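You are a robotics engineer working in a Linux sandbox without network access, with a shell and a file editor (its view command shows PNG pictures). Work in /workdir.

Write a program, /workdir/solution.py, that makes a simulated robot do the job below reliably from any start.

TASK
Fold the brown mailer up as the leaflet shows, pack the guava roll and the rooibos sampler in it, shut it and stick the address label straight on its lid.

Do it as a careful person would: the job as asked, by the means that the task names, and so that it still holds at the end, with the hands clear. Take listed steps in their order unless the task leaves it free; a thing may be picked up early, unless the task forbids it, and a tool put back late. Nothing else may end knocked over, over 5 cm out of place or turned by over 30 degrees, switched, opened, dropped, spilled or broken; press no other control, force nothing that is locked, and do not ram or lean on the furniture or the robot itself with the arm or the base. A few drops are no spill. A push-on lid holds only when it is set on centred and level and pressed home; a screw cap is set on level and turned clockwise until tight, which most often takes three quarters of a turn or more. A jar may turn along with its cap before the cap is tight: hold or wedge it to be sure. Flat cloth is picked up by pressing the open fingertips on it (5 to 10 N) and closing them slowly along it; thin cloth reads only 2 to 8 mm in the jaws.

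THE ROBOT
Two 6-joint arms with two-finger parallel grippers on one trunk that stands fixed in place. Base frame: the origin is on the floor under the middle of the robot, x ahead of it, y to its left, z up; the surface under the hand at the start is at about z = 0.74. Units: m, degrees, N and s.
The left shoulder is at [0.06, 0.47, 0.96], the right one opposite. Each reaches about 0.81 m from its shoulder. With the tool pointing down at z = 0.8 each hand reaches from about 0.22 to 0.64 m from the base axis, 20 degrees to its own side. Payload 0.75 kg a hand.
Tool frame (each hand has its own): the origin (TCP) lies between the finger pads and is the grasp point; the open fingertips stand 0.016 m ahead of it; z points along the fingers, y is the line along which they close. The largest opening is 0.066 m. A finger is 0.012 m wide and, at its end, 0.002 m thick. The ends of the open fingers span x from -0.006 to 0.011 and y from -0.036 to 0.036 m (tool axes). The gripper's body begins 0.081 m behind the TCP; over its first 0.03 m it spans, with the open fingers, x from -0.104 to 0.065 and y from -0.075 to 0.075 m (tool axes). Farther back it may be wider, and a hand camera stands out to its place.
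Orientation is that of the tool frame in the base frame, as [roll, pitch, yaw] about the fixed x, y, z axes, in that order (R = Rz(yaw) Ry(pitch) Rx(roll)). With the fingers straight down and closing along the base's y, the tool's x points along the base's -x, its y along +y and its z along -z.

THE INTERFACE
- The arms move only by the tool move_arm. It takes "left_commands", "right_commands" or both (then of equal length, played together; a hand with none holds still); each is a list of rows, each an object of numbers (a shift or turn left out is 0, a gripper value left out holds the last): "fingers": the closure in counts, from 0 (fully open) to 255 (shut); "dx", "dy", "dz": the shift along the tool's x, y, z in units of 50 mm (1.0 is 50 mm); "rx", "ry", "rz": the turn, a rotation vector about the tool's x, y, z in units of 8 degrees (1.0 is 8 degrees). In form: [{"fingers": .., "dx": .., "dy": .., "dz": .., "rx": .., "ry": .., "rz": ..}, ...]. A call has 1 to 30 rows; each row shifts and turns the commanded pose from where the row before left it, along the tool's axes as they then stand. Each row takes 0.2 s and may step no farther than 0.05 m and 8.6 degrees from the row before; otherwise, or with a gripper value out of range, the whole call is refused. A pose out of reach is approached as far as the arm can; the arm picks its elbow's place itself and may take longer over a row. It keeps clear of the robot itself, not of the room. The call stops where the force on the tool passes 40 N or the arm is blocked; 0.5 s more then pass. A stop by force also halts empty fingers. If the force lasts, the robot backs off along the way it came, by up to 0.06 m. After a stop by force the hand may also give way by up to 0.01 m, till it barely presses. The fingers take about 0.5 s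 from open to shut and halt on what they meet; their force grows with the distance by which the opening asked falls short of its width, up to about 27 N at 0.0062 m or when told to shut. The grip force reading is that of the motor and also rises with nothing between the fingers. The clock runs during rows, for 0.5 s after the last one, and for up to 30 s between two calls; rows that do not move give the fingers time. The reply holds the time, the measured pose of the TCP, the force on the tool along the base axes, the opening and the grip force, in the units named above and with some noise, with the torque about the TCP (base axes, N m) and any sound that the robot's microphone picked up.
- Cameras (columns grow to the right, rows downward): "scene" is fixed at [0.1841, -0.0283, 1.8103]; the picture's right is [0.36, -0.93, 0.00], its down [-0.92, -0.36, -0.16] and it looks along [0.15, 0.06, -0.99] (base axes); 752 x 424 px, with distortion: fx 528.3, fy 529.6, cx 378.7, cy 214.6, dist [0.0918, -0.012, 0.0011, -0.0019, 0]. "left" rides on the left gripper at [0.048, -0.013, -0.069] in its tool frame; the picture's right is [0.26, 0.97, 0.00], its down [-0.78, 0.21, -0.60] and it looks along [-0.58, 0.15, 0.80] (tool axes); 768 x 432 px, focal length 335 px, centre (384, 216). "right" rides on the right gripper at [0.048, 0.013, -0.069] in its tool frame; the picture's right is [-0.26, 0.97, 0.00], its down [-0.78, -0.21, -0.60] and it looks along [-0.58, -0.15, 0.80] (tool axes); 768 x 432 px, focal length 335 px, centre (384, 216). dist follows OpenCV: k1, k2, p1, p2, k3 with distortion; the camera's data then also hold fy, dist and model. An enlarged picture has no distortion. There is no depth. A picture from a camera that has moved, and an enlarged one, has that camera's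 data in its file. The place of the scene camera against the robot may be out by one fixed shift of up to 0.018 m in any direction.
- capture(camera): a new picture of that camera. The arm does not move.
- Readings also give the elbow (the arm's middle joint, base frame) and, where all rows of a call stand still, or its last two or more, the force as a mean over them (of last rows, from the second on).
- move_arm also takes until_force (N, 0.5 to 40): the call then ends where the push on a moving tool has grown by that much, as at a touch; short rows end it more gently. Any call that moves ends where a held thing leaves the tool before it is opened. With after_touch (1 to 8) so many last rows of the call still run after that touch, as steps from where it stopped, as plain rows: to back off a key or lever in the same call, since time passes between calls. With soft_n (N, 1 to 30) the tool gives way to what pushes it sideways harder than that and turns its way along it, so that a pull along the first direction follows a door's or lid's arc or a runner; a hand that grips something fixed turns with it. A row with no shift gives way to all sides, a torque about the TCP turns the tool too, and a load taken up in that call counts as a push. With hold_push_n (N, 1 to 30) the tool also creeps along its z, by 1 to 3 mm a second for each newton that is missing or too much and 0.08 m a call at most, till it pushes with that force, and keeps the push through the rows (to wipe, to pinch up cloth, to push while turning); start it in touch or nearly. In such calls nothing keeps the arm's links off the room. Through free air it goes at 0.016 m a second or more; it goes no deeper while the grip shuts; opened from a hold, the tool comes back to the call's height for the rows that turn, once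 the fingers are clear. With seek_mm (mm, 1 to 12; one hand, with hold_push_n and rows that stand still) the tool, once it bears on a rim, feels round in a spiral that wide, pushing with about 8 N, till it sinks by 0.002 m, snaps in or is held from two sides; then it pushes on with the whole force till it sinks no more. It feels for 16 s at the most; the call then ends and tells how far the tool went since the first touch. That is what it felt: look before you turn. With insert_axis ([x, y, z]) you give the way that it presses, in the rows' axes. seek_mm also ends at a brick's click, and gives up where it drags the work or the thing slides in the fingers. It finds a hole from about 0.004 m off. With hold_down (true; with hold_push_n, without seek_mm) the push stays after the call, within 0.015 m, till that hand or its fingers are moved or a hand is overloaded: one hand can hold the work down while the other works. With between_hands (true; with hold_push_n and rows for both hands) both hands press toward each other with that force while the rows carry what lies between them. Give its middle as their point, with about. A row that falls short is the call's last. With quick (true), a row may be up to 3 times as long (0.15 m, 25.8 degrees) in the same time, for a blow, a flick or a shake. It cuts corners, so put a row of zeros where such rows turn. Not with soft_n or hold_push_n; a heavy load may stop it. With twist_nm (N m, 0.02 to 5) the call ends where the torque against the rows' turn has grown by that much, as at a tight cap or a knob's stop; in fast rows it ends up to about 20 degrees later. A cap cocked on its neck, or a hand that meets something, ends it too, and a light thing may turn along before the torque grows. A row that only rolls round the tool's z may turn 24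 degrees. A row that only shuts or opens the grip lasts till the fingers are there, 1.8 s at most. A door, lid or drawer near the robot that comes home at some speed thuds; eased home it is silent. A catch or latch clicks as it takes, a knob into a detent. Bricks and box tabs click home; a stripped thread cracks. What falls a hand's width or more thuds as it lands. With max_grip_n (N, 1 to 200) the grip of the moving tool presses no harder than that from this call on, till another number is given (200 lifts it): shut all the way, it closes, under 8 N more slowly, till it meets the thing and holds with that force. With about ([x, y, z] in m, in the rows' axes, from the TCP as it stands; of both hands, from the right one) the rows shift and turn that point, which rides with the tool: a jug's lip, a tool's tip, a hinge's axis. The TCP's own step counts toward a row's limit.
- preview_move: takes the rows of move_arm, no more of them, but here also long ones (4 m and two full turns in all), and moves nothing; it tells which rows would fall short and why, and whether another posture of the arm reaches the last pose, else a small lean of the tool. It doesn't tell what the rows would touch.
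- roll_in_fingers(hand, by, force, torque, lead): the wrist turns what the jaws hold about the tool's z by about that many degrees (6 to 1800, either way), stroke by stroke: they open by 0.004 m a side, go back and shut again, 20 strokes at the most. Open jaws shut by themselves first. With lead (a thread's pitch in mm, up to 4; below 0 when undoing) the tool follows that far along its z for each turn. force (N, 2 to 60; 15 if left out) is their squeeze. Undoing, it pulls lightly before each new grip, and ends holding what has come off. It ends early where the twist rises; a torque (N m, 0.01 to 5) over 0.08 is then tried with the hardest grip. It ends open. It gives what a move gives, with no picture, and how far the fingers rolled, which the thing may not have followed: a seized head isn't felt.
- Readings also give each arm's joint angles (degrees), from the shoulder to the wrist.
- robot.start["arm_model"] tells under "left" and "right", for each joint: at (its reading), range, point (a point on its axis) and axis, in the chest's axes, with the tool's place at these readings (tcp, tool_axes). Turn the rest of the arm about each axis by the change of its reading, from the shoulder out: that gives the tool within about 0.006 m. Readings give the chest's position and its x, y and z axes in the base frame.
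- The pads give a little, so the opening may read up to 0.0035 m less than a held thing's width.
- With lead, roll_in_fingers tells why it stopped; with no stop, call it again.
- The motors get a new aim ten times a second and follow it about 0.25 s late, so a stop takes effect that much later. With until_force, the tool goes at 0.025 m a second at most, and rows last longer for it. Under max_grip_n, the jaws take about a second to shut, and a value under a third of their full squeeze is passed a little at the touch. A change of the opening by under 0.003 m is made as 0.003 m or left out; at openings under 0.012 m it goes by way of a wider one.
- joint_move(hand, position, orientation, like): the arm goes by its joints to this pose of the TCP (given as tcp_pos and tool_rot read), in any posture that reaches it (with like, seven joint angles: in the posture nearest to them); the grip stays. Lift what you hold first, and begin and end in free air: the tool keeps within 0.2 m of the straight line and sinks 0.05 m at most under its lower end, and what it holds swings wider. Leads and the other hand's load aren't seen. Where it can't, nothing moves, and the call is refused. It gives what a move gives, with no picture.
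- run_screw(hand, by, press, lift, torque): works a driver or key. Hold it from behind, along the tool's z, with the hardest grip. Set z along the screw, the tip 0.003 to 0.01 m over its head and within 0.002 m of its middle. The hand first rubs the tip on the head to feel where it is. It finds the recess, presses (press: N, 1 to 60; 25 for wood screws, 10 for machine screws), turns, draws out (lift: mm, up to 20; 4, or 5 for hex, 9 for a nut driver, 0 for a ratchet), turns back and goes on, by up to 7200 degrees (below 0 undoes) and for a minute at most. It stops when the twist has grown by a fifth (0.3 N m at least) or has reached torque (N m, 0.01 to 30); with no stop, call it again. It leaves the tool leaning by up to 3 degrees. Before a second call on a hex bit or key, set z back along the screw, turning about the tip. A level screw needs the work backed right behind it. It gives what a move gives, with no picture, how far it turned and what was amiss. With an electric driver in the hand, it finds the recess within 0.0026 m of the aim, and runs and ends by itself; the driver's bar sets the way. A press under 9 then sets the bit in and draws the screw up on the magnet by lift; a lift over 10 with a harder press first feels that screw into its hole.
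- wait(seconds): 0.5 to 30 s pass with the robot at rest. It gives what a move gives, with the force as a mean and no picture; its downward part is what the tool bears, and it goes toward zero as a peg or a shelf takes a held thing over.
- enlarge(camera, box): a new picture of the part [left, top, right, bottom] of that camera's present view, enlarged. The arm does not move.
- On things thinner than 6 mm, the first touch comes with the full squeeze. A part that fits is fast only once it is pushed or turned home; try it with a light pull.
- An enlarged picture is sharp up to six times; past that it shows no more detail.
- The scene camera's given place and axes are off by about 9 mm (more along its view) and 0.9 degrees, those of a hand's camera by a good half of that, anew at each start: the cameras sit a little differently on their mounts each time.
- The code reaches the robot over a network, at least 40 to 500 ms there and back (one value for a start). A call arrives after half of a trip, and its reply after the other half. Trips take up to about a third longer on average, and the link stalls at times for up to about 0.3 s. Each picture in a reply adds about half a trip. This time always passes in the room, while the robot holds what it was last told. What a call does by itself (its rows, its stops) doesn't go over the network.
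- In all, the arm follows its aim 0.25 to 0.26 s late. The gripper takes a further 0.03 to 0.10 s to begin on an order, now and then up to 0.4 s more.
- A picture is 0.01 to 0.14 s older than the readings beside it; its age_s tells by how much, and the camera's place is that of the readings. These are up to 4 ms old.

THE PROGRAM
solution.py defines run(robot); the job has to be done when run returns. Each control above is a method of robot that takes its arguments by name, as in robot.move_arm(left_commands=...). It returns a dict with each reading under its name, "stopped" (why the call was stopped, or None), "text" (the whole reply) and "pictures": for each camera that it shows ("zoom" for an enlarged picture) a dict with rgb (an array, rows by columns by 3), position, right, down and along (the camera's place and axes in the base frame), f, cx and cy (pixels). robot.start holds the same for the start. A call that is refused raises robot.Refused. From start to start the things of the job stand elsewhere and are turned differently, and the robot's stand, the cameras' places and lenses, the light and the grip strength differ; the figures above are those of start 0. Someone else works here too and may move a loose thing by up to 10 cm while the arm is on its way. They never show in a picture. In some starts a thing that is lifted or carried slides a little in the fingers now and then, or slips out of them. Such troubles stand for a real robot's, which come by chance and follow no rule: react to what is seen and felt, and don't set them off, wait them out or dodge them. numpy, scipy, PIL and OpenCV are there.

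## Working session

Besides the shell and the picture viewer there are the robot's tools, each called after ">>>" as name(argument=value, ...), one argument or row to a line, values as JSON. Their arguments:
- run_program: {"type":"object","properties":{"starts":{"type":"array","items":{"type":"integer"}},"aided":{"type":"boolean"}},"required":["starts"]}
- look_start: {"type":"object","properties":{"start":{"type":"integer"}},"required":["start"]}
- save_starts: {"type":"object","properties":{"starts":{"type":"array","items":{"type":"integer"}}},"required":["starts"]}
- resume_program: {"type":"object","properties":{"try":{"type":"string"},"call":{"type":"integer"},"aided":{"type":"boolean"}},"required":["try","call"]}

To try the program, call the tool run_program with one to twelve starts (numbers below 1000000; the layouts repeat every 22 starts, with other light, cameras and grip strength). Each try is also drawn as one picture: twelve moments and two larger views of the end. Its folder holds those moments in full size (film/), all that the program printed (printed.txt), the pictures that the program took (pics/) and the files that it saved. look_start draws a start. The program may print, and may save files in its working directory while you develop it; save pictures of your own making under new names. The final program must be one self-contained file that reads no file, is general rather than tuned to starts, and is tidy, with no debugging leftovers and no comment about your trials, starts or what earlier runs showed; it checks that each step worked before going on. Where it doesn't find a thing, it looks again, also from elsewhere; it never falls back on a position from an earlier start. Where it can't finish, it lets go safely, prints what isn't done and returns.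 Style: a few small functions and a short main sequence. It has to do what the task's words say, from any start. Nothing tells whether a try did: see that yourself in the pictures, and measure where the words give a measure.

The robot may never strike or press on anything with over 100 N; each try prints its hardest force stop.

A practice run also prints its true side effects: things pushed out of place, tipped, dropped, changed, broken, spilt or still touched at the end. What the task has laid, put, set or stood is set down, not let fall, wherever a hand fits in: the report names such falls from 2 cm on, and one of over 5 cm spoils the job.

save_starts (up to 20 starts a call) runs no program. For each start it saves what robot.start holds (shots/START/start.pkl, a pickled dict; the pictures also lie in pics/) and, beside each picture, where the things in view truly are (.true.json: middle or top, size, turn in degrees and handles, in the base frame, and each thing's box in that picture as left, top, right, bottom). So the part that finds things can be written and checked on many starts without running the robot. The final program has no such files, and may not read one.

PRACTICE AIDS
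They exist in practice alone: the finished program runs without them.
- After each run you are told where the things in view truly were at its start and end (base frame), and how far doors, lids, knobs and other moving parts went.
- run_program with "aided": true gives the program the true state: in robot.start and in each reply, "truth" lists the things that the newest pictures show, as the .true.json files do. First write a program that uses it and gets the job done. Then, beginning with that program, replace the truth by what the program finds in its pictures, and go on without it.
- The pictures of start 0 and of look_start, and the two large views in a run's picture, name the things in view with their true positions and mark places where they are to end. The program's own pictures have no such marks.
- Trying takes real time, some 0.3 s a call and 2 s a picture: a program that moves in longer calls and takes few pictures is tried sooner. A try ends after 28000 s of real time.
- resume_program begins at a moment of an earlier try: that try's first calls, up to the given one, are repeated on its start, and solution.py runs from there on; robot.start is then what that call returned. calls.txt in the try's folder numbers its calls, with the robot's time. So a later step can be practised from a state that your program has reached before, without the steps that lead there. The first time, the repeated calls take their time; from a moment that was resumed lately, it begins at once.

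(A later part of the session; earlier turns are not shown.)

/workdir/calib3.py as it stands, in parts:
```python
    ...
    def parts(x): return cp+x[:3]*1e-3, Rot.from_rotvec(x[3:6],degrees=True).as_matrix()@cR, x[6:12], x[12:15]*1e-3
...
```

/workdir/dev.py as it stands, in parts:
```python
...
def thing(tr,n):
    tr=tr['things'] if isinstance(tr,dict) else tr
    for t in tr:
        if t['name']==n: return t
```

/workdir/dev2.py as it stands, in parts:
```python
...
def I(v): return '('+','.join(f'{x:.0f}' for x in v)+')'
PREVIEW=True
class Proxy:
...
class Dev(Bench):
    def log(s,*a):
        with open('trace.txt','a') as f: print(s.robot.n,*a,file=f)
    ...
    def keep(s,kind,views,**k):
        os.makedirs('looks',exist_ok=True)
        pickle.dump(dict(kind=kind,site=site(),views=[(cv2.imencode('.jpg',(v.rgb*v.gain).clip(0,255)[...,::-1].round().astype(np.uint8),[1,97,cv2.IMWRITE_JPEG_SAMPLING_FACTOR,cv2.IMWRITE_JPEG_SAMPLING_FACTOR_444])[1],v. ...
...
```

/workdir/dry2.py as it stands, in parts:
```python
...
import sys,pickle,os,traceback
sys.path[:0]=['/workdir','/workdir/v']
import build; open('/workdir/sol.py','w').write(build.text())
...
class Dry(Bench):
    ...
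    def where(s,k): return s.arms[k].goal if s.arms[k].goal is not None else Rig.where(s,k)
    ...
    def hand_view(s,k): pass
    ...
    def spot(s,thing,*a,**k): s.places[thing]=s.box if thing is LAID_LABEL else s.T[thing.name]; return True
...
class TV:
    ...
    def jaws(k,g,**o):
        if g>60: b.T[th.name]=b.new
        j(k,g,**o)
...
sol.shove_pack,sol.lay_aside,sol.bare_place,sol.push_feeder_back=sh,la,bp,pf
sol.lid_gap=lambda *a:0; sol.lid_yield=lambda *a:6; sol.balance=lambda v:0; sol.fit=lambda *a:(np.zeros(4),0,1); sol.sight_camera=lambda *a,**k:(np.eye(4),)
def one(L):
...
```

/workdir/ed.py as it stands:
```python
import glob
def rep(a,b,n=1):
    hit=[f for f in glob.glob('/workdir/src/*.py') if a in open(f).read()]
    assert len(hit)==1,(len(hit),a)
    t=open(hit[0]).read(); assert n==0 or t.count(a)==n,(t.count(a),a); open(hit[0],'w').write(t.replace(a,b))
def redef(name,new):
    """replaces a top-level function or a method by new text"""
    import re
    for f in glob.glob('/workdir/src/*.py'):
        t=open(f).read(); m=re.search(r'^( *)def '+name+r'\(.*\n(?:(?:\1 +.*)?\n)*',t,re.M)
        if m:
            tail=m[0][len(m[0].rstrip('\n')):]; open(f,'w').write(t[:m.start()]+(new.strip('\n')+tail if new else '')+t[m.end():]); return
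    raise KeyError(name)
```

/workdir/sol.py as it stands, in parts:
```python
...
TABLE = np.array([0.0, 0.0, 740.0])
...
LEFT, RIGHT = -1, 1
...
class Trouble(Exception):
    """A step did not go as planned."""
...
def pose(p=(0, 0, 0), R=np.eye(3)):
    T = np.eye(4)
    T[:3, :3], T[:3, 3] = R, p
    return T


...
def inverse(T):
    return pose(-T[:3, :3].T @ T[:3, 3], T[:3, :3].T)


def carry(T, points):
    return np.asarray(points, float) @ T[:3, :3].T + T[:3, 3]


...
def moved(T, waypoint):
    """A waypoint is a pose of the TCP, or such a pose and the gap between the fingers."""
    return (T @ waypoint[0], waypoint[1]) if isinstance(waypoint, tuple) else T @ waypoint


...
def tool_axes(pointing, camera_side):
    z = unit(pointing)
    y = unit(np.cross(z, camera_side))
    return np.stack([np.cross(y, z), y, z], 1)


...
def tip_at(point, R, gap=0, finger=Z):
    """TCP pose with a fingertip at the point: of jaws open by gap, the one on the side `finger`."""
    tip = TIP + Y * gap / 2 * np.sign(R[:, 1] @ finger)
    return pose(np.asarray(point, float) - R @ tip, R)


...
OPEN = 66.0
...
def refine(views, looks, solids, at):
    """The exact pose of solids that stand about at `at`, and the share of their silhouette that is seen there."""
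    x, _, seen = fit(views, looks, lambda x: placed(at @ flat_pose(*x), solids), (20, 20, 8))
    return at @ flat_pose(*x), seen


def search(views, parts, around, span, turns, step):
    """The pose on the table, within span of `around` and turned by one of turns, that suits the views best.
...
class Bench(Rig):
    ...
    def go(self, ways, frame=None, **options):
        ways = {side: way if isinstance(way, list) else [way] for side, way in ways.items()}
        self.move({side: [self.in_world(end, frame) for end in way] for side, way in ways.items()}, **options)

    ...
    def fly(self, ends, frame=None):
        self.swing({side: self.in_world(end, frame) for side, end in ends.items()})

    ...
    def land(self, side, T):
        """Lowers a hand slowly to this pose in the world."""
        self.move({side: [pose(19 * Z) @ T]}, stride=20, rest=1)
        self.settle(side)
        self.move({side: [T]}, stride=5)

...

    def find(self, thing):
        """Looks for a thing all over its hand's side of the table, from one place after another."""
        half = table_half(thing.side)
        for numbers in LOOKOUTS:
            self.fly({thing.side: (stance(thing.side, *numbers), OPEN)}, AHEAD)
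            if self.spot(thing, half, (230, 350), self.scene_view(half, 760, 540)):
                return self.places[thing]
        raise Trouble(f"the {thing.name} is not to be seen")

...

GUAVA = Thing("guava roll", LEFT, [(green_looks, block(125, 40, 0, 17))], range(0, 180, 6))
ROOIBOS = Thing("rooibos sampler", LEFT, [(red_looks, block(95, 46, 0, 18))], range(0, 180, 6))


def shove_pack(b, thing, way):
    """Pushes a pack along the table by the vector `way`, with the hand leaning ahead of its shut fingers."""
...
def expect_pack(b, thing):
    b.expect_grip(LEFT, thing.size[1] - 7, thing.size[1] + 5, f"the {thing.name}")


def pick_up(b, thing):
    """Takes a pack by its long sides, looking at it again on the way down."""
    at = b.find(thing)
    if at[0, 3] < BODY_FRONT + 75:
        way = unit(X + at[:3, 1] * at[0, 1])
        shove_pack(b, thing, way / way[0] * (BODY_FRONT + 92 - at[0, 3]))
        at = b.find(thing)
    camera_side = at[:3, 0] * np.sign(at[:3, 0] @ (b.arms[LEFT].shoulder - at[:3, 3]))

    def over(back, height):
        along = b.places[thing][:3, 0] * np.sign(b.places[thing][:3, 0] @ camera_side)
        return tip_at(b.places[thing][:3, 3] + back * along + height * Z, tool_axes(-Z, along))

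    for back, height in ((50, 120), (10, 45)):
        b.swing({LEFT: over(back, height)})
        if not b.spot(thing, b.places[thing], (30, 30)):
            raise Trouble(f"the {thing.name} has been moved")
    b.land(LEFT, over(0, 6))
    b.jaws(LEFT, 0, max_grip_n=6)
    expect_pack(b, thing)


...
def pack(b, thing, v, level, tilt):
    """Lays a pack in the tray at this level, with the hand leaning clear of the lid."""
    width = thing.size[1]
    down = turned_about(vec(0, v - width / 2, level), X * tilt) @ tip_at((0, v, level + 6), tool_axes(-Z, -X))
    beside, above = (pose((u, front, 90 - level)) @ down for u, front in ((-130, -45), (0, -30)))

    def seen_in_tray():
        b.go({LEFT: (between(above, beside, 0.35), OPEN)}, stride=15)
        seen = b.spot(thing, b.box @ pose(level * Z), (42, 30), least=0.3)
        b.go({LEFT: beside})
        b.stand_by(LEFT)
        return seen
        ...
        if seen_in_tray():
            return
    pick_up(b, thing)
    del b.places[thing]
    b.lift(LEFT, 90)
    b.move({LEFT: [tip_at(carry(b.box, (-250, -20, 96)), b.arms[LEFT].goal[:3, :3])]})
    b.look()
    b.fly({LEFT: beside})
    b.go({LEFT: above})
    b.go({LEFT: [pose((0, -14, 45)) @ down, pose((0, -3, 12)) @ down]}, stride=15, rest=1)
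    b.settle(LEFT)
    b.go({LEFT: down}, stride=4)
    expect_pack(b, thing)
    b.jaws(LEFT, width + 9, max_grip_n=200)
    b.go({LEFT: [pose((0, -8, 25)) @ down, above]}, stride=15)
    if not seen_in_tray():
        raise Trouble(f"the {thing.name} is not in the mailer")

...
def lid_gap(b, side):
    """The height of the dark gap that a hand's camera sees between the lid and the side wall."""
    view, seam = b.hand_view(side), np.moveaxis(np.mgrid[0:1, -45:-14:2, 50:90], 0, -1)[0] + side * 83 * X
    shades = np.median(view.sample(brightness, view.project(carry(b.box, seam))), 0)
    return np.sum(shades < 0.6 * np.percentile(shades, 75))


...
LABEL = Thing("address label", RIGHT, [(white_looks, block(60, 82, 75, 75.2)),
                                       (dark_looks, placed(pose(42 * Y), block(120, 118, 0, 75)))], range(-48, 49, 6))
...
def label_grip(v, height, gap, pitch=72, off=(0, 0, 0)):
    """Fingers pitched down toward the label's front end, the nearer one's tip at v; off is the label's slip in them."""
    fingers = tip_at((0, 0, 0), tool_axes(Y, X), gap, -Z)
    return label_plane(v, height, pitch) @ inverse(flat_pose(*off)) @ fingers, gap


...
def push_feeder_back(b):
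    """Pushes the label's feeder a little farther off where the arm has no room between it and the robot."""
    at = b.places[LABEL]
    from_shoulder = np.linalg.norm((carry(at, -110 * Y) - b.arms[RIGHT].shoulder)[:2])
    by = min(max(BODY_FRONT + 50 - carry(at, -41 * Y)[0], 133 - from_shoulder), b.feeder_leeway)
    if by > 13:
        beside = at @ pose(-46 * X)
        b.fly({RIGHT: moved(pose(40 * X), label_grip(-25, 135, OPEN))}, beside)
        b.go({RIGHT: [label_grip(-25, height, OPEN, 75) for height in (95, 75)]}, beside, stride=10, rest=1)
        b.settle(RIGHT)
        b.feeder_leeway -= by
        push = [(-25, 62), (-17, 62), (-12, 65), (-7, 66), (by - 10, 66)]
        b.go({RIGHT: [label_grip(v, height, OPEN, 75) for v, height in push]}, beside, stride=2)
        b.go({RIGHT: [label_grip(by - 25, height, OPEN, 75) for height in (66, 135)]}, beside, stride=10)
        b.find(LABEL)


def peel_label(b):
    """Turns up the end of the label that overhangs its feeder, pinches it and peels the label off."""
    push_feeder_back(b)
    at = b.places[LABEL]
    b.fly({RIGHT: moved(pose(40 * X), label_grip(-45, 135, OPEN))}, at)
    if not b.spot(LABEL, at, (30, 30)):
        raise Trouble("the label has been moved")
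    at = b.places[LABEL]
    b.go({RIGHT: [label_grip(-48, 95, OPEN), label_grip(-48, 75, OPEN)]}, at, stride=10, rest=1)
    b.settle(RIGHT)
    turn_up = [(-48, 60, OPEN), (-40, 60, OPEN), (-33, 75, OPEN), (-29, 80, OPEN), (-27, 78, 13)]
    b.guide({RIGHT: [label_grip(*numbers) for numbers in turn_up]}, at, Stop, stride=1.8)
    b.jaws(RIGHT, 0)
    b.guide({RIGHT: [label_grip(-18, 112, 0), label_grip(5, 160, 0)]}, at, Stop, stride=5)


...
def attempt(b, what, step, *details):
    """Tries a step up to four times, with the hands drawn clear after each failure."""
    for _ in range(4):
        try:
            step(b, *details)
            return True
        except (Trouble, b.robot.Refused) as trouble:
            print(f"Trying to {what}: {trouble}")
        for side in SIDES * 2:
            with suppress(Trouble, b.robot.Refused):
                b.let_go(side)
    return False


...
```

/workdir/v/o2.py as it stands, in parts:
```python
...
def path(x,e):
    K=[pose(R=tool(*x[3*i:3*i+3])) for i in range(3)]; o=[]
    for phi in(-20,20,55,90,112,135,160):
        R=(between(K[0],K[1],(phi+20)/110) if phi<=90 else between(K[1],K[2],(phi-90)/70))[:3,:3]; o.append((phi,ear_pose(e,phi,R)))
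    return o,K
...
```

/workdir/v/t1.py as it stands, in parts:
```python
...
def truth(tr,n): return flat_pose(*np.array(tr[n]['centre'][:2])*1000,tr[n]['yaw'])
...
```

```bash
cd /workdir && cat > /tmp/e.py <<'E'
import sys; sys.path.insert(0,'/workdir')
from ed import *
rep('''    def find(self, thing):''','''    def expect_unmoved(self, thing):
        before = self.places[thing]
        if not self.spot(thing, before, (30, 30)) or np.linalg.norm(self.places[thing][:3, 3] - before[:3, 3]) > 12:
            raise Trouble(f"the {thing.name} has been moved")

    def find(self, thing):''')
rep('''        if not b.spot(thing, b.places[thing], (30, 30)):
            raise Trouble(f"the {thing.name} has been moved")
    b.land(LEFT, over(0, 6))
    b.jaws(LEFT, 0, max_grip_n=6)
    expect_pack(b, thing)
''','''        b.expect_unmoved(thing)
    b.land(LEFT, over(0, 6))
    b.jaws(LEFT, 0, max_grip_n=6)
    expect_pack(b, thing)
    if abs(pack_slip(b, thing)) > 14:
        raise Trouble(f"the {thing.name} is not held by its middle")
''')
rep('''def pick_up(b, thing):''','''def pack_slip(b, thing):
    """How far the pack in the hand is seen to sit off its middle, lengthwise."""
    held, views = b.where(LEFT) @ inverse(PACK_GRIP), [b.hand_view(LEFT)]
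    at, seen = refine(views, *thing.parts[0], search(views, thing.parts, held, (42, 42), [0], 6))
    return (inverse(held) @ at)[0, 3] if seen > 0.45 else 0


def pick_up(b, thing):''')
rep('''range(0, 180, 6))


def shove_pack''','''range(0, 180, 6))
PACK_GRIP = tip_at(6 * Z, tool_axes(-Z, -X))


def shove_pack''')
rep('@ tip_at((0, v, level + 6), tool_axes(-Z, -X))','@ pose((0, v, level)) @ PACK_GRIP')
rep('''    b.go({LEFT: above})
''','''    b.go({LEFT: above}, rest=1)
    down = pose(-X * np.clip(pack_slip(b, thing), -25, 25)) @ down
''')
rep('''    if not b.spot(LABEL, at, (30, 30)):
        raise Trouble("the label has been moved")
''','''    b.expect_unmoved(LABEL)
''')
rep('''    at = b.places[LABEL]
    b.fly({RIGHT: moved(pose(40 * X), label_grip(-45, 135, OPEN))}, at)''','''    b.fly({RIGHT: moved(pose(40 * X), label_grip(-45, 135, OPEN))}, b.places[LABEL])''')
rep('''up to four times, with the hands drawn clear after each failure."""
    for _ in range(4):''','''up to five times, with the hands drawn clear after each failure."""
    for _ in range(5):''')
E
python /tmp/e.py; cat >> dev2.py <<'E'

_ps=sol.pack_slip
def ps_(b,thing):
    x=_ps(b,thing); t=b.robot.truth.get(thing.name); held=b.where(LEFT)@inverse(PACK_GRIP)
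    b.keep('held',b.recent[-1:],thing=thing.name,held=held,x=x)
    b.log('HELD',thing.name[:5],round(x,1),*(['true',I([*carry(inverse(held),np.array(t['centre'])*1000-TABLE),t['tilt']])] if t else [])); return x
sol.pack_slip=ps_
E
sed -i 's/^PREVIEW=True/PREVIEW=False/' dev2.py; sed -i 's/^sol.lid_gap=/sol.pack_slip=lambda *a:0; sol.lid_gap=/' dry2.py; OMP_NUM_THREADS=1 ST=10-11 timeout 570 python dry2.py 0 21 2>&1 | cut -c1-220 | tail
```

```text
shove_pack:1352>land:815 L.f/plate=-2@0 L.cam/plate=13@0
shove_pack:1352>land:817 L.f/plate=-2@0 L.rail/plate=11@0 L.cam/plate=-3@0
pick_up:1373>shove_pack:1353 L.cam/plate=12@0
pack:1460 L.f/wallf=4@0x2
```

>>> run_program(
  starts=[272,276,281,282,307,308,309,313,319,321,322,327],
  aided=true,
)

```text
start 272: the program ran to its end; ended at 1169 s after 597 calls; force stops 0; side effects: none; picture: runs/096_start272/film.png
truly, at the start (base frame, m): brown mailer middle [0.337, -0.062, 0.741], turned -100.0 degrees; guava roll middle [0.424, 0.258, 0.748], turned -74.0 degrees; brown mailer inside top [0.341, -0.063, 0.743], turned -100.0 degrees; rooibos sampler middle [0.285, 0.239, 0.749], turned 54.0 degrees; address label middle [0.316, -0.405, 0.815], turned -103.0 degrees; brown mailer left inner wall middle [0.369, 0.123, 0.741], turned to 0.0 degrees (shut 90.0, open 0.0); brown mailer left wall top middle [0.363, 0.092, 0.741], turned to 0.0 degrees (shut 90.0, open 0.0); brown mailer left outer wall middle [0.358, 0.059, 0.741], turned to -0.0 degrees (shut 90.0, open 0.0); brown mailer left back ear middle [0.44, 0.037, 0.741], turned to 0.0 degrees (shut 90.0, open 0.0); brown mailer left front ear middle [0.273, 0.065, 0.741], turned to -0.0 degrees (shut 90.0, open 0.0); brown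 mailer right outer wall middle [0.316, -0.183, 0.741], turned to -0.0 degrees (shut 90.0, open 0.0); brown mailer left lid wing middle [0.523, 0.011, 0.741], turned to 0.0 degrees (shut 90.0, open 0.0); brown mailer right wall top middle [0.31, -0.216, 0.741], turned to 0.0 degrees (shut 90.0, open 0.0); brown mailer right inner wall middle [0.305, -0.247, 0.741], turned to 0.0 degrees (shut 90.0, open 0.0); brown mailer right back ear middle [0.401, -0.19, 0.741], turned to 0.0 degrees (shut 90.0, open 0.0); brown mailer right front ear middle [0.234, -0.161, 0.741], turned to -0.0 degrees (shut 90.0, open 0.0)
truly, at the end (base frame, m): brown mailer middle [0.416, -0.007, 0.741], turned -92.0 degrees; address label middle [0.416, -0.007, 0.801], turned -92.0 degrees; brown mailer left wall top middle [0.419, 0.084, 0.801], turned to 88.8 degrees (shut 90.0, open 0.0); brown mailer right wall top middle [0.413, -0.097, 0.8], turned to 93.6 degrees (shut 90.0, open 0.0); label feeder middle [0.357, -0.415, 0.777], turned -103.0 degrees; brown mailer left outer wall middle [0.42, 0.087, 0.771], turned to 89.5 degrees (shut 90.0, open 0.0); brown mailer left front ear middle [0.388, 0.085, 0.77], turned to 89.5 degrees (shut 90.0, open 0.0); brown mailer right outer wall middle [0.413, -0.1, 0.771], turned to 89.5 degrees (shut 90.0, open 0.0); brown mailer left inner wall middle [0.419, 0.08, 0.772], turned to 90.5 degrees (shut 90.0, open 0.0); brown mailer right front ear middle [0.381, -0.096, 0.77], turned to 89.5 degrees (shut 90.0, open 0.0); brown mailer right inner wall middle [0.413, -0.093, 0.771], turned to 85.7 degrees (shut 90.0, open 0.0); brown mailer left lid wing middle [0.419, 0.07, 0.778], turned to 103.2 degrees (shut 90.0, open 0.0); brown mailer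 right lid wing middle [0.414, -0.084, 0.778], turned to 103.2 degrees (shut 90.0, open 0.0); brown mailer lid middle [0.417, -0.007, 0.799], turned to 90.7 degrees (shut 90.0, open 0.0); white plug middle [0.341, 0.474, 0.746], turned 176.0 degrees; brown mailer tuck flap middle [0.362, -0.005, 0.771], turned to 88.9 degrees (shut 90.0, open 0.0)
truly, parts that move: brown mailer left inner wall turns from 90 (shut) to 0 (open) degrees: 0 at the start, 0 to 110.4 on the way, 90.5 at the end; brown mailer left wall top turns from 90 (shut) to 0 (open) degrees: 0 at the start, 0 to 92.5 on the way, 88.8 at the end; brown mailer left outer wall turns from 90 (shut) to 0 (open) degrees: -0 at the start, -0 to 90.7 on the way, 89.5 at the end; brown mailer left back ear turns from 90 (shut) to 0 (open) degrees: 0 at the start, -7.8 to 154.2 on the way, 89.5 at the end; brown mailer left front ear turns from 90 (shut) to 0 (open) degrees: -0 at the start, -14 to 152.7 on the way, 89.5 at the end; brown mailer right outer wall turns from 90 (shut) to 0 (open) degrees: -0 at the start, -0 to 90.5 on the way, 89.5 at the end; brown mailer left lid wing turns from 90 (shut) to 0 (open) degrees: 0 at the start, -5.7 to 172 on the way, 103.2 at the end; brown mailer right wall top turns from 90 (shut) to 0 (open) degrees: 0 at the start, -0.2 to 99.2 on the way, 93.6 at the end
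417 Trying to pack the rooibos sampler: the rooibos sampler has been moved
DONE

start 276: the program ran to its end; ended at 1106 s after 603 calls; force stops 0; side effects: none; picture: runs/096_start276/film.png
truly, at the start (base frame, m): brown mailer middle [0.319, -0.14, 0.741], turned -121.0 degrees; guava roll middle [0.534, 0.146, 0.748], turned -96.0 degrees; brown mailer inside top [0.323, -0.142, 0.743], turned -121.0 degrees; rooibos sampler middle [0.353, 0.221, 0.749], turned -41.0 degrees; address label middle [0.295, -0.447, 0.815], turned -99.0 degrees; brown mailer left front ear middle [0.305, 0.002, 0.741], turned to -0.0 degrees (shut 90.0, open 0.0); brown mailer left inner wall middle [0.415, 0.022, 0.741], turned to 0.0 degrees (shut 90.0, open 0.0); brown mailer left wall top middle [0.398, -0.006, 0.741], turned to 0.0 degrees (shut 90.0, open 0.0); brown mailer left outer wall middle [0.382, -0.034, 0.741], turned to -0.0 degrees (shut 90.0, open 0.0); brown mailer left back ear middle [0.45, -0.084, 0.741], turned to 0.0 degrees (shut 90.0, open 0.0); brown mailer right back ear middle [0.334, -0.282, 0.741], turned to 0.0 degrees (shut 90.0, open 0.0); brown mailer front wall middle [0.245, -0.097, 0.741], turned to 0.0 degrees (shut 90.0, open 0.0); brown mailer back wall middle [0.393, -0.184, 0.741], turned to -0.0 degrees (shut 90.0, open 0.0); brown mailer right outer wall middle [0.257, -0.246, 0.741], turned to -0.0 degrees (shut 90.0, open 0.0); brown mailer right lid wing middle [0.414, -0.317, 0.741], turned to 0.0 degrees (shut 90.0, open 0.0); brown mailer right wall top middle [0.24, -0.275, 0.741], turned to 0.0 degrees (shut 90.0, open 0.0)
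truly, at the end (base frame, m): address label middle [0.42, 0.025, 0.801], turned -90.0 degrees; brown mailer right wall top middle [0.42, -0.067, 0.8], turned to 91.6 degrees (shut 90.0, open 0.0); brown mailer left wall top middle [0.419, 0.113, 0.801], turned to 86.2 degrees (shut 90.0, open 0.0); brown mailer right outer wall middle [0.42, -0.071, 0.771], turned to 89.5 degrees (shut 90.0, open 0.0); brown mailer left outer wall middle [0.419, 0.116, 0.771], turned to 89.5 degrees (shut 90.0, open 0.0); brown mailer right inner wall middle [0.42, -0.064, 0.771], turned to 87.7 degrees (shut 90.0, open 0.0); brown mailer left inner wall middle [0.419, 0.109, 0.772], turned to 93.1 degrees (shut 90.0, open 0.0); brown mailer right lid wing middle [0.421, -0.054, 0.778], turned to 103.2 degrees (shut 90.0, open 0.0); brown mailer left lid wing middle [0.419, 0.1, 0.778], turned to 103.0 degrees (shut 90.0, open 0.0); white plug middle [0.383, 0.426, 0.746], turned 169.0 degrees; blue plug middle [0.32, 0.467, 0.746], turned 169.0 degrees; label feeder middle [0.336, -0.454, 0.777], turned -100.0 degrees; brown mailer lid middle [0.42, 0.023, 0.799], turned to 90.6 degrees (shut 90.0, open 0.0); brown mailer tuck flap middle [0.366, 0.022, 0.771], turned to 89.0 degrees (shut 90.0, open 0.0); brown mailer front wall middle [0.363, 0.022, 0.771], turned to 89.4 degrees (shut 90.0, open 0.0); brown mailer back wall middle [0.476, 0.023, 0.771], turned to 91.0 degrees (shut 90.0, open 0.0)
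truly, parts that move: brown mailer left front ear turns from 90 (shut) to 0 (open) degrees: -0 at the start, -14.3 to 153.2 on the way, 89.5 at the end; brown mailer left inner wall turns from 90 (shut) to 0 (open) degrees: 0 at the start, 0 to 110.2 on the way, 93.1 at the end; brown mailer left wall top turns from 90 (shut) to 0 (open) degrees: 0 at the start, 0 to 90.7 on the way, 86.2 at the end; brown mailer left outer wall turns from 90 (shut) to 0 (open) degrees: -0 at the start, -0.8 to 90.5 on the way, 89.5 at the end; brown mailer left back ear turns from 90 (shut) to 0 (open) degrees: 0 at the start, -7.4 to 155.2 on the way, 89.5 at the end; brown mailer right back ear turns from 90 (shut) to 0 (open) degrees: 0 at the start, -7.4 to 155.6 on the way, 89.5 at the end; brown mailer front wall turns from 90 (shut) to 0 (open) degrees: 0 at the start, 0 to 143.2 on the way, 89.4 at the end; brown mailer back wall turns from 90 (shut) to 0 (open) degrees: -0 at the start, -0 to 91.7 on the way, 91 at the end
DONE

start 281: the program ran to its end; ended at 1051 s after 578 calls; force stops 0; side effects: none; picture: runs/096_start281/film.png
truly, at the start (base frame, m): brown mailer middle [0.325, -0.055, 0.741], turned -121.0 degrees; guava roll middle [0.546, 0.155, 0.748], turned 113.0 degrees; brown mailer inside top [0.329, -0.057, 0.743], turned -121.0 degrees; rooibos sampler middle [0.43, 0.278, 0.749], turned -130.0 degrees; address label middle [0.299, -0.433, 0.815], turned -87.0 degrees; brown mailer right lid wing middle [0.42, -0.232, 0.741], turned to 0.0 degrees (shut 90.0, open 0.0); brown mailer right back ear middle [0.339, -0.197, 0.741], turned to 0.0 degrees (shut 90.0, open 0.0); brown mailer lid middle [0.472, -0.142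, 0.741], turned to -0.0 degrees (shut 90.0, open 0.0); label feeder middle [0.341, -0.431, 0.777], turned -87.0 degrees; brown mailer tuck flap middle [0.541, -0.183, 0.741], turned to -0.0 degrees (shut 90.0, open 0.0); brown mailer back wall middle [0.399, -0.099, 0.741], turned to -0.0 degrees (shut 90.0, open 0.0); brown mailer right outer wall middle [0.262, -0.161, 0.741], turned to -0.0 degrees (shut 90.0, open 0.0); brown mailer right wall top middle [0.246, -0.189, 0.741], turned to 0.0 degrees (shut 90.0, open 0.0); brown mailer right inner wall middle [0.229, -0.217, 0.741], turned to 0.0 degrees (shut 90.0, open 0.0); brown mailer left front ear middle [0.311, 0.087, 0.741], turned to -0.0 degrees (shut 90.0, open 0.0); brown mailer left inner wall middle [0.421, 0.107, 0.741], turned to 0.0 degrees (shut 90.0, open 0.0)
truly, at the end (base frame, m): brown mailer middle [0.424, 0.018, 0.741], turned -90.0 degrees; address label middle [0.423, 0.021, 0.802], turned -90.0 degrees; brown mailer left wall top middle [0.424, 0.108, 0.801], turned to 85.5 degrees (shut 90.0, open 0.0); white plug middle [0.398, 0.379, 0.746], turned 169.0 degrees; brown mailer right wall top middle [0.424, -0.073, 0.801], turned to 89.5 degrees (shut 90.0, open 0.0); brown mailer left outer wall middle [0.424, 0.111, 0.771], turned to 89.5 degrees (shut 90.0, open 0.0); brown mailer left front ear middle [0.393, 0.108, 0.77], turned to 89.5 degrees (shut 90.0, open 0.0); brown mailer left inner wall middle [0.424, 0.104, 0.772], turned to 93.8 degrees (shut 90.0, open 0.0); brown mailer right outer wall middle [0.424, -0.076, 0.771], turned to 89.5 degrees (shut 90.0, open 0.0); brown mailer left lid wing middle [0.424, 0.095, 0.779], turned to 103.2 degrees (shut 90.0, open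 0.0); brown mailer right front ear middle [0.392, -0.072, 0.77], turned to 89.5 degrees (shut 90.0, open 0.0); brown mailer right inner wall middle [0.424, -0.069, 0.772], turned to 89.8 degrees (shut 90.0, open 0.0); brown mailer right lid wing middle [0.424, -0.059, 0.779], turned to 103.2 degrees (shut 90.0, open 0.0); blue plug middle [0.335, 0.421, 0.746], turned 169.0 degrees; label feeder middle [0.341, -0.431, 0.777], turned -87.0 degrees; brown mailer lid middle [0.425, 0.018, 0.8], turned to 89.7 degrees (shut 90.0, open 0.0)
truly, parts that move: brown mailer right lid wing turns from 90 (shut) to 0 (open) degrees: 0 at the start, -3 to 172 on the way, 103.2 at the end; brown mailer right back ear turns from 90 (shut) to 0 (open) degrees: 0 at the start, -8.5 to 156.1 on the way, 89.5 at the end; brown mailer lid turns from 90 (shut) to 0 (open) degrees: -0 at the start, -1.5 to 91.5 on the way, 89.7 at the end; brown mailer tuck flap turns from 90 (shut) to 0 (open) degrees: -0 at the start, -0 to 137.2 on the way, 89.9 at the end; brown mailer back wall turns from 90 (shut) to 0 (open) degrees: -0 at the start, -0 to 91.4 on the way, 91 at the end; brown mailer right outer wall turns from 90 (shut) to 0 (open) degrees: -0 at the start, -0 to 90.5 on the way, 89.5 at the end; brown mailer right wall top turns from 90 (shut) to 0 (open) degrees: 0 at the start, -0.3 to 99.2 on the way, 89.5 at the end; brown mailer right inner wall turns from 90 (shut) to 0 (open) degrees: 0 at the start, 0 to 108.9 on the way, 89.8 at the end
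DONE

start 282: the program ran to its end; ended at 1080 s after 622 calls; force stops 0; side effects: none; picture: runs/096_start282/film.png
truly, at the start (base frame, m): brown mailer middle [0.287, -0.08, 0.741], turned -113.0 degrees; guava roll middle [0.526, 0.202, 0.748], turned -165.0 degrees; rooibos sampler middle [0.305, 0.228, 0.749], turned -83.0 degrees; address label middle [0.358, -0.407, 0.815], turned -74.0 degrees; brown mailer right back ear middle [0.32, -0.218, 0.741], turned to 0.0 degrees (shut 90.0, open 0.0); brown mailer right lid wing middle [0.404, -0.242, 0.741], turned to 0.0 degrees (shut 90.0, open 0.0); label feeder middle [0.399, -0.395, 0.777], turned -74.0 degrees; brown mailer back wall middle [0.366, -0.113, 0.741], turned to -0.0 degrees (shut 90.0, open 0.0); brown mailer lid middle [0.444, -0.146, 0.741], turned to -0.0 degrees (shut 90.0, open 0.0); brown mailer right outer wall middle [0.239, -0.193, 0.741], turned to -0.0 degrees (shut 90.0, open 0.0); brown mailer right wall top middle [0.226, -0.223, 0.741], turned to 0.0 degrees (shut 90.0, open 0.0); brown mailer right inner wall middle [0.214, -0.253, 0.741], turned to 0.0 degrees (shut 90.0, open 0.0); brown mailer tuck flap middle [0.518, -0.177, 0.741], turned to -0.0 degrees (shut 90.0, open 0.0); brown mailer left front ear middle [0.254, 0.059, 0.741], turned to -0.0 degrees (shut 90.0, open 0.0); brown mailer left outer wall middle [0.335, 0.034, 0.741], turned to -0.0 degrees (shut 90.0, open 0.0); brown mailer left wall top middle [0.347, 0.064, 0.741], turned to 0.0 degrees (shut 90.0, open 0.0)
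truly, at the end (base frame, m): brown mailer middle [0.419, 0.029, 0.741], turned -92.0 degrees; address label middle [0.42, 0.029, 0.801], turned -93.0 degrees; brown mailer right wall top middle [0.416, -0.062, 0.801], turned to 89.6 degrees (shut 90.0, open 0.0); brown mailer left wall top middle [0.423, 0.119, 0.801], turned to 86.0 degrees (shut 90.0, open 0.0); brown mailer right outer wall middle [0.416, -0.065, 0.771], turned to 89.5 degrees (shut 90.0, open 0.0); brown mailer left outer wall middle [0.423, 0.122, 0.771], turned to 89.5 degrees (shut 90.0, open 0.0); white plug middle [0.345, 0.412, 0.746], turned 174.0 degrees; brown mailer left front ear middle [0.391, 0.12, 0.77], turned to 89.5 degrees (shut 90.0, open 0.0); label feeder middle [0.398, -0.395, 0.777], turned -74.0 degrees; brown mailer right inner wall middle [0.416, -0.058, 0.772], turned to 89.7 degrees (shut 90.0, open 0.0); brown mailer left inner wall middle [0.422, 0.115, 0.772], turned to 93.3 degrees (shut 90.0, open 0.0); brown mailer right lid wing middle [0.417, -0.049, 0.778], turned to 103.2 degrees (shut 90.0, open 0.0); brown mailer left lid wing middle [0.422, 0.106, 0.778], turned to 103.2 degrees (shut 90.0, open 0.0); blue plug middle [0.278, 0.447, 0.746], turned 174.0 degrees; brown mailer lid middle [0.42, 0.028, 0.799], turned to 90.2 degrees (shut 90.0, open 0.0); brown mailer tuck flap middle [0.365, 0.03, 0.772], turned to 89.4 degrees (shut 90.0, open 0.0)
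truly, parts that move: brown mailer right back ear turns from 90 (shut) to 0 (open) degrees: 0 at the start, -7.9 to 154.7 on the way, 89.5 at the end; brown mailer right lid wing turns from 90 (shut) to 0 (open) degrees: 0 at the start, -2.5 to 172 on the way, 103.2 at the end; brown mailer back wall turns from 90 (shut) to 0 (open) degrees: -0 at the start, -0 to 92 on the way, 91 at the end; brown mailer lid turns from 90 (shut) to 0 (open) degrees: -0 at the start, -1.2 to 91.5 on the way, 90.2 at the end; brown mailer right outer wall turns from 90 (shut) to 0 (open) degrees: -0 at the start, -0.1 to 90.5 on the way, 89.5 at the end; brown mailer right wall top turns from 90 (shut) to 0 (open) degrees: 0 at the start, -0.2 to 99.2 on the way, 89.6 at the end; brown mailer right inner wall turns from 90 (shut) to 0 (open) degrees: 0 at the start, 0 to 107.9 on the way, 89.7 at the end; brown mailer tuck flap turns from 90 (shut) to 0 (open) degrees: -0 at the start, -0 to 142.3 on the way, 89.4 at the end
43 Trying to find the other things and make room: the guava roll has been moved
419 Trying to pack the guava roll: stopped in row 4 (left hand): the held thing left the tool; the commanded pose is now the measured one
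DONE

start 307: the program ran to its end; ended at 1057 s after 579 calls; force stops 0; side effects: none; picture: runs/096_start307/film.png
truly, at the start (base frame, m): brown mailer middle [0.325, -0.013, 0.741], turned -91.0 degrees; guava roll middle [0.374, 0.287, 0.748], turned 177.0 degrees; brown mailer inside top [0.329, -0.013, 0.743], turned -91.0 degrees; rooibos sampler middle [0.407, 0.42, 0.749], turned 110.0 degrees; address label middle [0.282, -0.319, 0.815], turned -119.0 degrees; brown mailer left inner wall middle [0.329, 0.175, 0.741], turned to 0.0 degrees (shut 90.0, open 0.0); brown mailer front wall middle [0.239, -0.011, 0.741], turned to 0.0 degrees (shut 90.0, open 0.0); brown mailer left wall top middle [0.329, 0.143, 0.741], turned to 0.0 degrees (shut 90.0, open 0.0); brown mailer right front ear middle [0.238, -0.126, 0.741], turned to -0.0 degrees (shut 90.0, open 0.0); brown mailer right outer wall middle [0.322, -0.136, 0.741], turned to -0.0 degrees (shut 90.0, open 0.0); brown mailer left outer wall middle [0.328, 0.11, 0.741], turned to -0.0 degrees (shut 90.0, open 0.0); brown mailer left back ear middle [0.412, 0.1, 0.741], turned to 0.0 degrees (shut 90.0, open 0.0); brown mailer back wall middle [0.411, -0.015, 0.741], turned to -0.0 degrees (shut 90.0, open 0.0); brown mailer right wall top middle [0.322, -0.169, 0.741], turned to 0.0 degrees (shut 90.0, open 0.0); brown mailer right back ear middle [0.407, -0.13, 0.741], turned to 0.0 degrees (shut 90.0, open 0.0); brown mailer left front ear middle [0.243, 0.104, 0.741], turned to -0.0 degrees (shut 90.0, open 0.0)
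truly, at the end (base frame, m): brown mailer middle [0.413, 0.017, 0.741], turned -90.0 degrees; address label middle [0.411, 0.021, 0.8], turned -90.0 degrees; label feeder middle [0.319, -0.34, 0.777], turned -119.0 degrees; brown mailer left wall top middle [0.413, 0.107, 0.801], turned to 86.1 degrees (shut 90.0, open 0.0); brown mailer right wall top middle [0.413, -0.073, 0.801], turned to 89.9 degrees (shut 90.0, open 0.0); brown mailer left outer wall middle [0.413, 0.111, 0.771], turned to 89.5 degrees (shut 90.0, open 0.0); brown mailer left front ear middle [0.381, 0.107, 0.77], turned to 89.5 degrees (shut 90.0, open 0.0); brown mailer right outer wall middle [0.413, -0.077, 0.771], turned to 89.5 degrees (shut 90.0, open 0.0); brown mailer left inner wall middle [0.413, 0.103, 0.772], turned to 93.2 degrees (shut 90.0, open 0.0); brown mailer left lid wing middle [0.413, 0.094, 0.777], turned to 103.2 degrees (shut 90.0, open 0.0); brown mailer right inner wall middle [0.413, -0.069, 0.772], turned to 89.4 degrees (shut 90.0, open 0.0); brown mailer right lid wing middle [0.413, -0.06, 0.777], turned to 103.2 degrees (shut 90.0, open 0.0); brown mailer lid middle [0.413, 0.017, 0.799], turned to 91.0 degrees (shut 90.0, open 0.0); brown mailer tuck flap middle [0.359, 0.017, 0.771], turned to 88.5 degrees (shut 90.0, open 0.0); brown mailer front wall middle [0.356, 0.017, 0.771], turned to 89.4 degrees (shut 90.0, open 0.0); brown mailer back wall middle [0.469, 0.017, 0.771], turned to 91.0 degrees (shut 90.0, open 0.0)
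truly, parts that move: brown mailer left inner wall turns from 90 (shut) to 0 (open) degrees: 0 at the start, -1.6 to 110.8 on the way, 93.2 at the end; brown mailer front wall turns from 90 (shut) to 0 (open) degrees: 0 at the start, 0 to 141.7 on the way, 89.4 at the end; brown mailer left wall top turns from 90 (shut) to 0 (open) degrees: 0 at the start, 0 to 92 on the way, 86.1 at the end; brown mailer right front ear turns from 90 (shut) to 0 (open) degrees: -0 at the start, -11.2 to 157.4 on the way, 89.5 at the end; brown mailer right outer wall turns from 90 (shut) to 0 (open) degrees: -0 at the start, -0 to 90.5 on the way, 89.5 at the end; brown mailer left outer wall turns from 90 (shut) to 0 (open) degrees: -0 at the start, -0 to 90.6 on the way, 89.5 at the end; brown mailer left back ear turns from 90 (shut) to 0 (open) degrees: 0 at the start, -11.2 to 154.2 on the way, 89.5 at the end; brown mailer back wall turns from 90 (shut) to 0 (open) degrees: -0 at the start, -0 to 92.4 on the way, 91 at the end
DONE

start 308: the program ran to its end; ended at 975 s after 549 calls; force stops 0; side effects: none; picture: runs/096_start308/film.png
truly, at the start (base frame, m): brown mailer middle [0.295, 0.048, 0.741], turned -63.0 degrees; guava roll middle [0.387, 0.362, 0.748], turned -71.0 degrees; brown mailer inside top [0.299, 0.05, 0.743], turned -63.0 degrees; rooibos sampler middle [0.238, 0.34, 0.749], turned -42.0 degrees; address label middle [0.528, -0.259, 0.815], turned -108.0 degrees; brown mailer right outer wall middle [0.351, -0.061, 0.741], turned to -0.0 degrees (shut 90.0, open 0.0); brown mailer right wall top middle [0.366, -0.091, 0.741], turned to 0.0 degrees (shut 90.0, open 0.0); brown mailer right inner wall middle [0.38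, -0.119, 0.741], turned to 0.0 degrees (shut 90.0, open 0.0); brown mailer right back ear middle [0.423, -0.016, 0.741], turned to 0.0 degrees (shut 90.0, open 0.0); brown mailer right front ear middle [0.272, -0.092, 0.741], turned to -0.0 degrees (shut 90.0, open 0.0); brown mailer back wall middle [0.372, 0.087, 0.741], turned to -0.0 degrees (shut 90.0, open 0.0); brown mailer front wall middle [0.219, 0.01, 0.741], turned to 0.0 degrees (shut 90.0, open 0.0); brown mailer right lid wing middle [0.495, 0.033, 0.741], turned to 0.0 degrees (shut 90.0, open 0.0); brown mailer left lid wing middle [0.401, 0.218, 0.741], turned to 0.0 degrees (shut 90.0, open 0.0); brown mailer left back ear middle [0.319, 0.189, 0.741], turned to 0.0 degrees (shut 90.0, open 0.0); brown mailer lid middle [0.448, 0.125, 0.741], turned to -0.0 degrees (shut 90.0, open 0.0)
truly, at the end (base frame, m): brown mailer middle [0.419, 0.045, 0.741], turned -91.0 degrees; address label middle [0.419, 0.045, 0.8], turned -91.0 degrees; brown mailer left wall top middle [0.421, 0.135, 0.801], turned to 82.6 degrees (shut 90.0, open 0.0); brown mailer right wall top middle [0.417, -0.045, 0.801], turned to 89.3 degrees (shut 90.0, open 0.0); brown mailer left outer wall middle [0.421, 0.139, 0.771], turned to 89.6 degrees (shut 90.0, open 0.0); brown mailer right outer wall middle [0.417, -0.048, 0.771], turned to 89.5 degrees (shut 90.0, open 0.0); brown mailer right front ear middle [0.385, -0.044, 0.77], turned to 89.5 degrees (shut 90.0, open 0.0); brown mailer left inner wall middle [0.421, 0.132, 0.772], turned to 96.6 degrees (shut 90.0, open 0.0); brown mailer right inner wall middle [0.417, -0.041, 0.772], turned to 90.0 degrees (shut 90.0, open 0.0); brown mailer left lid wing middle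 [0.421, 0.122, 0.777], turned to 103.2 degrees (shut 90.0, open 0.0); brown mailer right lid wing middle [0.418, -0.032, 0.777], turned to 103.2 degrees (shut 90.0, open 0.0); label feeder middle [0.567, -0.272, 0.777], turned -108.0 degrees; brown mailer lid middle [0.419, 0.045, 0.798], turned to 91.5 degrees (shut 90.0, open 0.0); dryer leaflet middle [0.662, 0.338, 0.873], turned 101.0 degrees; brown mailer front wall middle [0.362, 0.046, 0.771], turned to 89.5 degrees (shut 90.0, open 0.0); brown mailer tuck flap middle [0.365, 0.046, 0.77], turned to 88.1 degrees (shut 90.0, open 0.0)
truly, parts that move: brown mailer right outer wall turns from 90 (shut) to 0 (open) degrees: -0 at the start, -0 to 90.5 on the way, 89.5 at the end; brown mailer right wall top turns from 90 (shut) to 0 (open) degrees: 0 at the start, -0.2 to 99.1 on the way, 89.3 at the end; brown mailer right inner wall turns from 90 (shut) to 0 (open) degrees: 0 at the start, 0 to 111 on the way, 90 at the end; brown mailer right back ear turns from 90 (shut) to 0 (open) degrees: 0 at the start, -9.4 to 155.9 on the way, 89.5 at the end; brown mailer right front ear turns from 90 (shut) to 0 (open) degrees: -0 at the start, -9.3 to 161.4 on the way, 89.5 at the end; brown mailer back wall turns from 90 (shut) to 0 (open) degrees: -0 at the start, -0 to 92.4 on the way, 90.9 at the end; brown mailer front wall turns from 90 (shut) to 0 (open) degrees: 0 at the start, 0 to 140.9 on the way, 89.5 at the end; brown mailer right lid wing turns from 90 (shut) to 0 (open) degrees: 0 at the start, -2.3 to 172 on the way, 103.2 at the end
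DONE

start 309: the program ran to its end; ended at 1337 s after 634 calls; force stops 0; side effects: none; picture: runs/096_start309/film.png
truly, at the start (base frame, m): brown mailer middle [0.311, -0.003, 0.741], turned -95.0 degrees; guava roll middle [0.492, 0.204, 0.748], turned -67.0 degrees; brown mailer inside top [0.315, -0.004, 0.743], turned -95.0 degrees; rooibos sampler middle [0.326, 0.305, 0.749], turned -117.0 degrees; brown mailer left wall top middle [0.323, 0.152, 0.741], turned to 0.0 degrees (shut 90.0, open 0.0); brown mailer left outer wall middle [0.321, 0.119, 0.741], turned to -0.0 degrees (shut 90.0, open 0.0); brown mailer left inner wall middle [0.326, 0.184, 0.741], turned to 0.0 degrees (shut 90.0, open 0.0); brown mailer left back ear middle [0.404, 0.104, 0.741], turned to 0.0 degrees (shut 90.0, open 0.0); brown mailer right outer wall middle [0.301, -0.126, 0.741], turned to -0.0 degrees (shut 90.0, open 0.0); brown mailer left front ear middle [0.236, 0.118, 0.741], turned to -0.0 degrees (shut 90.0, open 0.0); brown mailer right back ear middle [0.386, -0.125, 0.741], turned to 0.0 degrees (shut 90.0, open 0.0); brown mailer right wall top middle [0.298, -0.159, 0.741], turned to 0.0 degrees (shut 90.0, open 0.0); brown mailer right inner wall middle [0.296, -0.191, 0.741], turned to 0.0 degrees (shut 90.0, open 0.0); brown mailer right front ear middle [0.217, -0.111, 0.741], turned to -0.0 degrees (shut 90.0, open 0.0); brown mailer back wall middle [0.397, -0.01, 0.741], turned to -0.0 degrees (shut 90.0, open 0.0); brown mailer right lid wing middle [0.473, -0.12, 0.741], turned to 0.0 degrees (shut 90.0, open 0.0)
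truly, at the end (base frame, m): brown mailer middle [0.413, 0.017, 0.741], turned -91.0 degrees; address label middle [0.414, 0.014, 0.801], turned -91.0 degrees; brown mailer left wall top middle [0.415, 0.107, 0.801], turned to 87.4 degrees (shut 90.0, open 0.0); brown mailer right wall top middle [0.412, -0.073, 0.801], turned to 90.2 degrees (shut 90.0, open 0.0); brown mailer left outer wall middle [0.415, 0.11, 0.771], turned to 89.5 degrees (shut 90.0, open 0.0); brown mailer left front ear middle [0.383, 0.107, 0.77], turned to 89.5 degrees (shut 90.0, open 0.0); brown mailer right outer wall middle [0.412, -0.077, 0.771], turned to 89.5 degrees (shut 90.0, open 0.0); brown mailer left inner wall middle [0.415, 0.103, 0.772], turned to 91.9 degrees (shut 90.0, open 0.0); brown mailer right front ear middle [0.381, -0.073, 0.77], turned to 89.5 degrees (shut 90.0, open 0.0); brown mailer left lid wing middle [0.415, 0.094, 0.778], turned to 103.2 degrees (shut 90.0, open 0.0); white plug middle [0.388, 0.418, 0.746], turned 168.0 degrees; brown mailer right inner wall middle [0.412, -0.07, 0.771], turned to 89.1 degrees (shut 90.0, open 0.0); brown mailer right lid wing middle [0.413, -0.06, 0.778], turned to 103.2 degrees (shut 90.0, open 0.0); blue plug middle [0.326, 0.46, 0.746], turned 168.0 degrees; brown mailer lid middle [0.414, 0.017, 0.799], turned to 90.7 degrees (shut 90.0, open 0.0); label feeder middle [0.316, -0.469, 0.777], turned -108.0 degrees
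truly, parts that move: brown mailer left wall top turns from 90 (shut) to 0 (open) degrees: 0 at the start, 0 to 92.9 on the way, 87.4 at the end; brown mailer left outer wall turns from 90 (shut) to 0 (open) degrees: -0 at the start, -0 to 90.5 on the way, 89.5 at the end; brown mailer left inner wall turns from 90 (shut) to 0 (open) degrees: 0 at the start, -1.6 to 104 on the way, 91.9 at the end; brown mailer left back ear turns from 90 (shut) to 0 (open) degrees: 0 at the start, -9.7 to 154 on the way, 89.5 at the end; brown mailer right outer wall turns from 90 (shut) to 0 (open) degrees: -0 at the start, -0 to 90.4 on the way, 89.5 at the end; brown mailer left front ear turns from 90 (shut) to 0 (open) degrees: -0 at the start, -14.4 to 151.4 on the way, 89.5 at the end; brown mailer right back ear turns from 90 (shut) to 0 (open) degrees: 0 at the start, -9.7 to 153.8 on the way, 89.5 at the end; brown mailer right wall top turns from 90 (shut) to 0 (open) degrees: 0 at the start, -0.2 to 99.2 on the way, 90.2 at the end
406 Trying to pack the guava roll: stopped in row 4 (left hand): the held thing left the tool; the commanded pose is now the measured one
431 Trying to pack the guava roll: the guava roll has been moved
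DONE

start 313: the program ran to its end; ended at 1119 s after 558 calls; force stops 0; side effects: none; picture: runs/096_start313/film.png
truly, at the start (base frame, m): brown mailer middle [0.284, -0.131, 0.741], turned -119.0 degrees; guava roll middle [0.528, 0.207, 0.748], turned 27.0 degrees; brown mailer inside top [0.288, -0.133, 0.743], turned -119.0 degrees; rooibos sampler middle [0.323, 0.231, 0.749], turned -140.0 degrees; address label middle [0.297, -0.539, 0.815], turned -101.0 degrees; brown mailer left inner wall middle [0.374, 0.034, 0.741], turned to 0.0 degrees (shut 90.0, open 0.0); brown mailer left wall top middle [0.359, 0.006, 0.741], turned to 0.0 degrees (shut 90.0, open 0.0); brown mailer left outer wall middle [0.343, -0.023, 0.741], turned to -0.0 degrees (shut 90.0, open 0.0); brown mailer left front ear middle [0.265, 0.01, 0.741], turned to -0.0 degrees (shut 90.0, open 0.0); brown mailer left back ear middle [0.413, -0.071, 0.741], turned to 0.0 degrees (shut 90.0, open 0.0); brown mailer front wall middle [0.209, -0.09, 0.741], turned to 0.0 degrees (shut 90.0, open 0.0); brown mailer back wall middle [0.36, -0.173, 0.741], turned to -0.0 degrees (shut 90.0, open 0.0); brown mailer left lid wing middle [0.484, -0.122, 0.741], turned to 0.0 degrees (shut 90.0, open 0.0); brown mailer right back ear middle [0.303, -0.273, 0.741], turned to 0.0 degrees (shut 90.0, open 0.0); brown mailer right lid wing middle [0.385, -0.304, 0.741], turned to 0.0 degrees (shut 90.0, open 0.0); brown mailer lid middle [0.434, -0.213, 0.741], turned to -0.0 degrees (shut 90.0, open 0.0)
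truly, at the end (base frame, m): brown mailer middle [0.404, 0.027, 0.741], turned -93.0 degrees; address label middle [0.404, 0.028, 0.8], turned -94.0 degrees; white plug middle [0.381, 0.356, 0.746], turned 170.0 degrees; brown mailer right wall top middle [0.399, -0.063, 0.801], turned to 89.9 degrees (shut 90.0, open 0.0); brown mailer left wall top middle [0.408, 0.117, 0.801], turned to 84.8 degrees (shut 90.0, open 0.0); brown mailer right outer wall middle [0.398, -0.066, 0.771], turned to 89.5 degrees (shut 90.0, open 0.0); blue plug middle [0.317, 0.396, 0.746], turned 170.0 degrees; brown mailer left outer wall middle [0.409, 0.121, 0.771], turned to 89.5 degrees (shut 90.0, open 0.0); brown mailer left front ear middle [0.377, 0.119, 0.77], turned to 89.5 degrees (shut 90.0, open 0.0); brown mailer right inner wall middle [0.399, -0.059, 0.772], turned to 89.4 degrees (shut 90.0, open 0.0); brown mailer left inner wall middle [0.408, 0.113, 0.772], turned to 94.5 degrees (shut 90.0, open 0.0); brown mailer right front ear middle [0.367, -0.061, 0.77], turned to 89.5 degrees (shut 90.0, open 0.0); brown mailer right lid wing middle [0.4, -0.05, 0.777], turned to 103.2 degrees (shut 90.0, open 0.0); brown mailer left lid wing middle [0.408, 0.104, 0.777], turned to 103.2 degrees (shut 90.0, open 0.0); brown mailer lid middle [0.404, 0.027, 0.798], turned to 91.5 degrees (shut 90.0, open 0.0); brown mailer front wall middle [0.347, 0.03, 0.771], turned to 89.5 degrees (shut 90.0, open 0.0)
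truly, parts that move: brown mailer left inner wall turns from 90 (shut) to 0 (open) degrees: 0 at the start, 0 to 110.7 on the way, 94.5 at the end; brown mailer left wall top turns from 90 (shut) to 0 (open) degrees: 0 at the start, 0 to 89 on the way, 84.8 at the end; brown mailer left outer wall turns from 90 (shut) to 0 (open) degrees: -0 at the start, -0 to 90.5 on the way, 89.5 at the end; brown mailer left front ear turns from 90 (shut) to 0 (open) degrees: -0 at the start, -16.4 to 153 on the way, 89.5 at the end; brown mailer left back ear turns from 90 (shut) to 0 (open) degrees: 0 at the start, -8 to 153.3 on the way, 89.5 at the end; brown mailer front wall turns from 90 (shut) to 0 (open) degrees: 0 at the start, 0 to 143.7 on the way, 89.5 at the end; brown mailer back wall turns from 90 (shut) to 0 (open) degrees: -0 at the start, -0 to 92.3 on the way, 91 at the end; brown mailer left lid wing turns from 90 (shut) to 0 (open) degrees: 0 at the start, -5.6 to 172 on the way, 103.2 at the end
DONE

start 319: the program ran to its end; ended at 1057 s after 574 calls; force stops 0; side effects: none; picture: runs/096_start319/film.png
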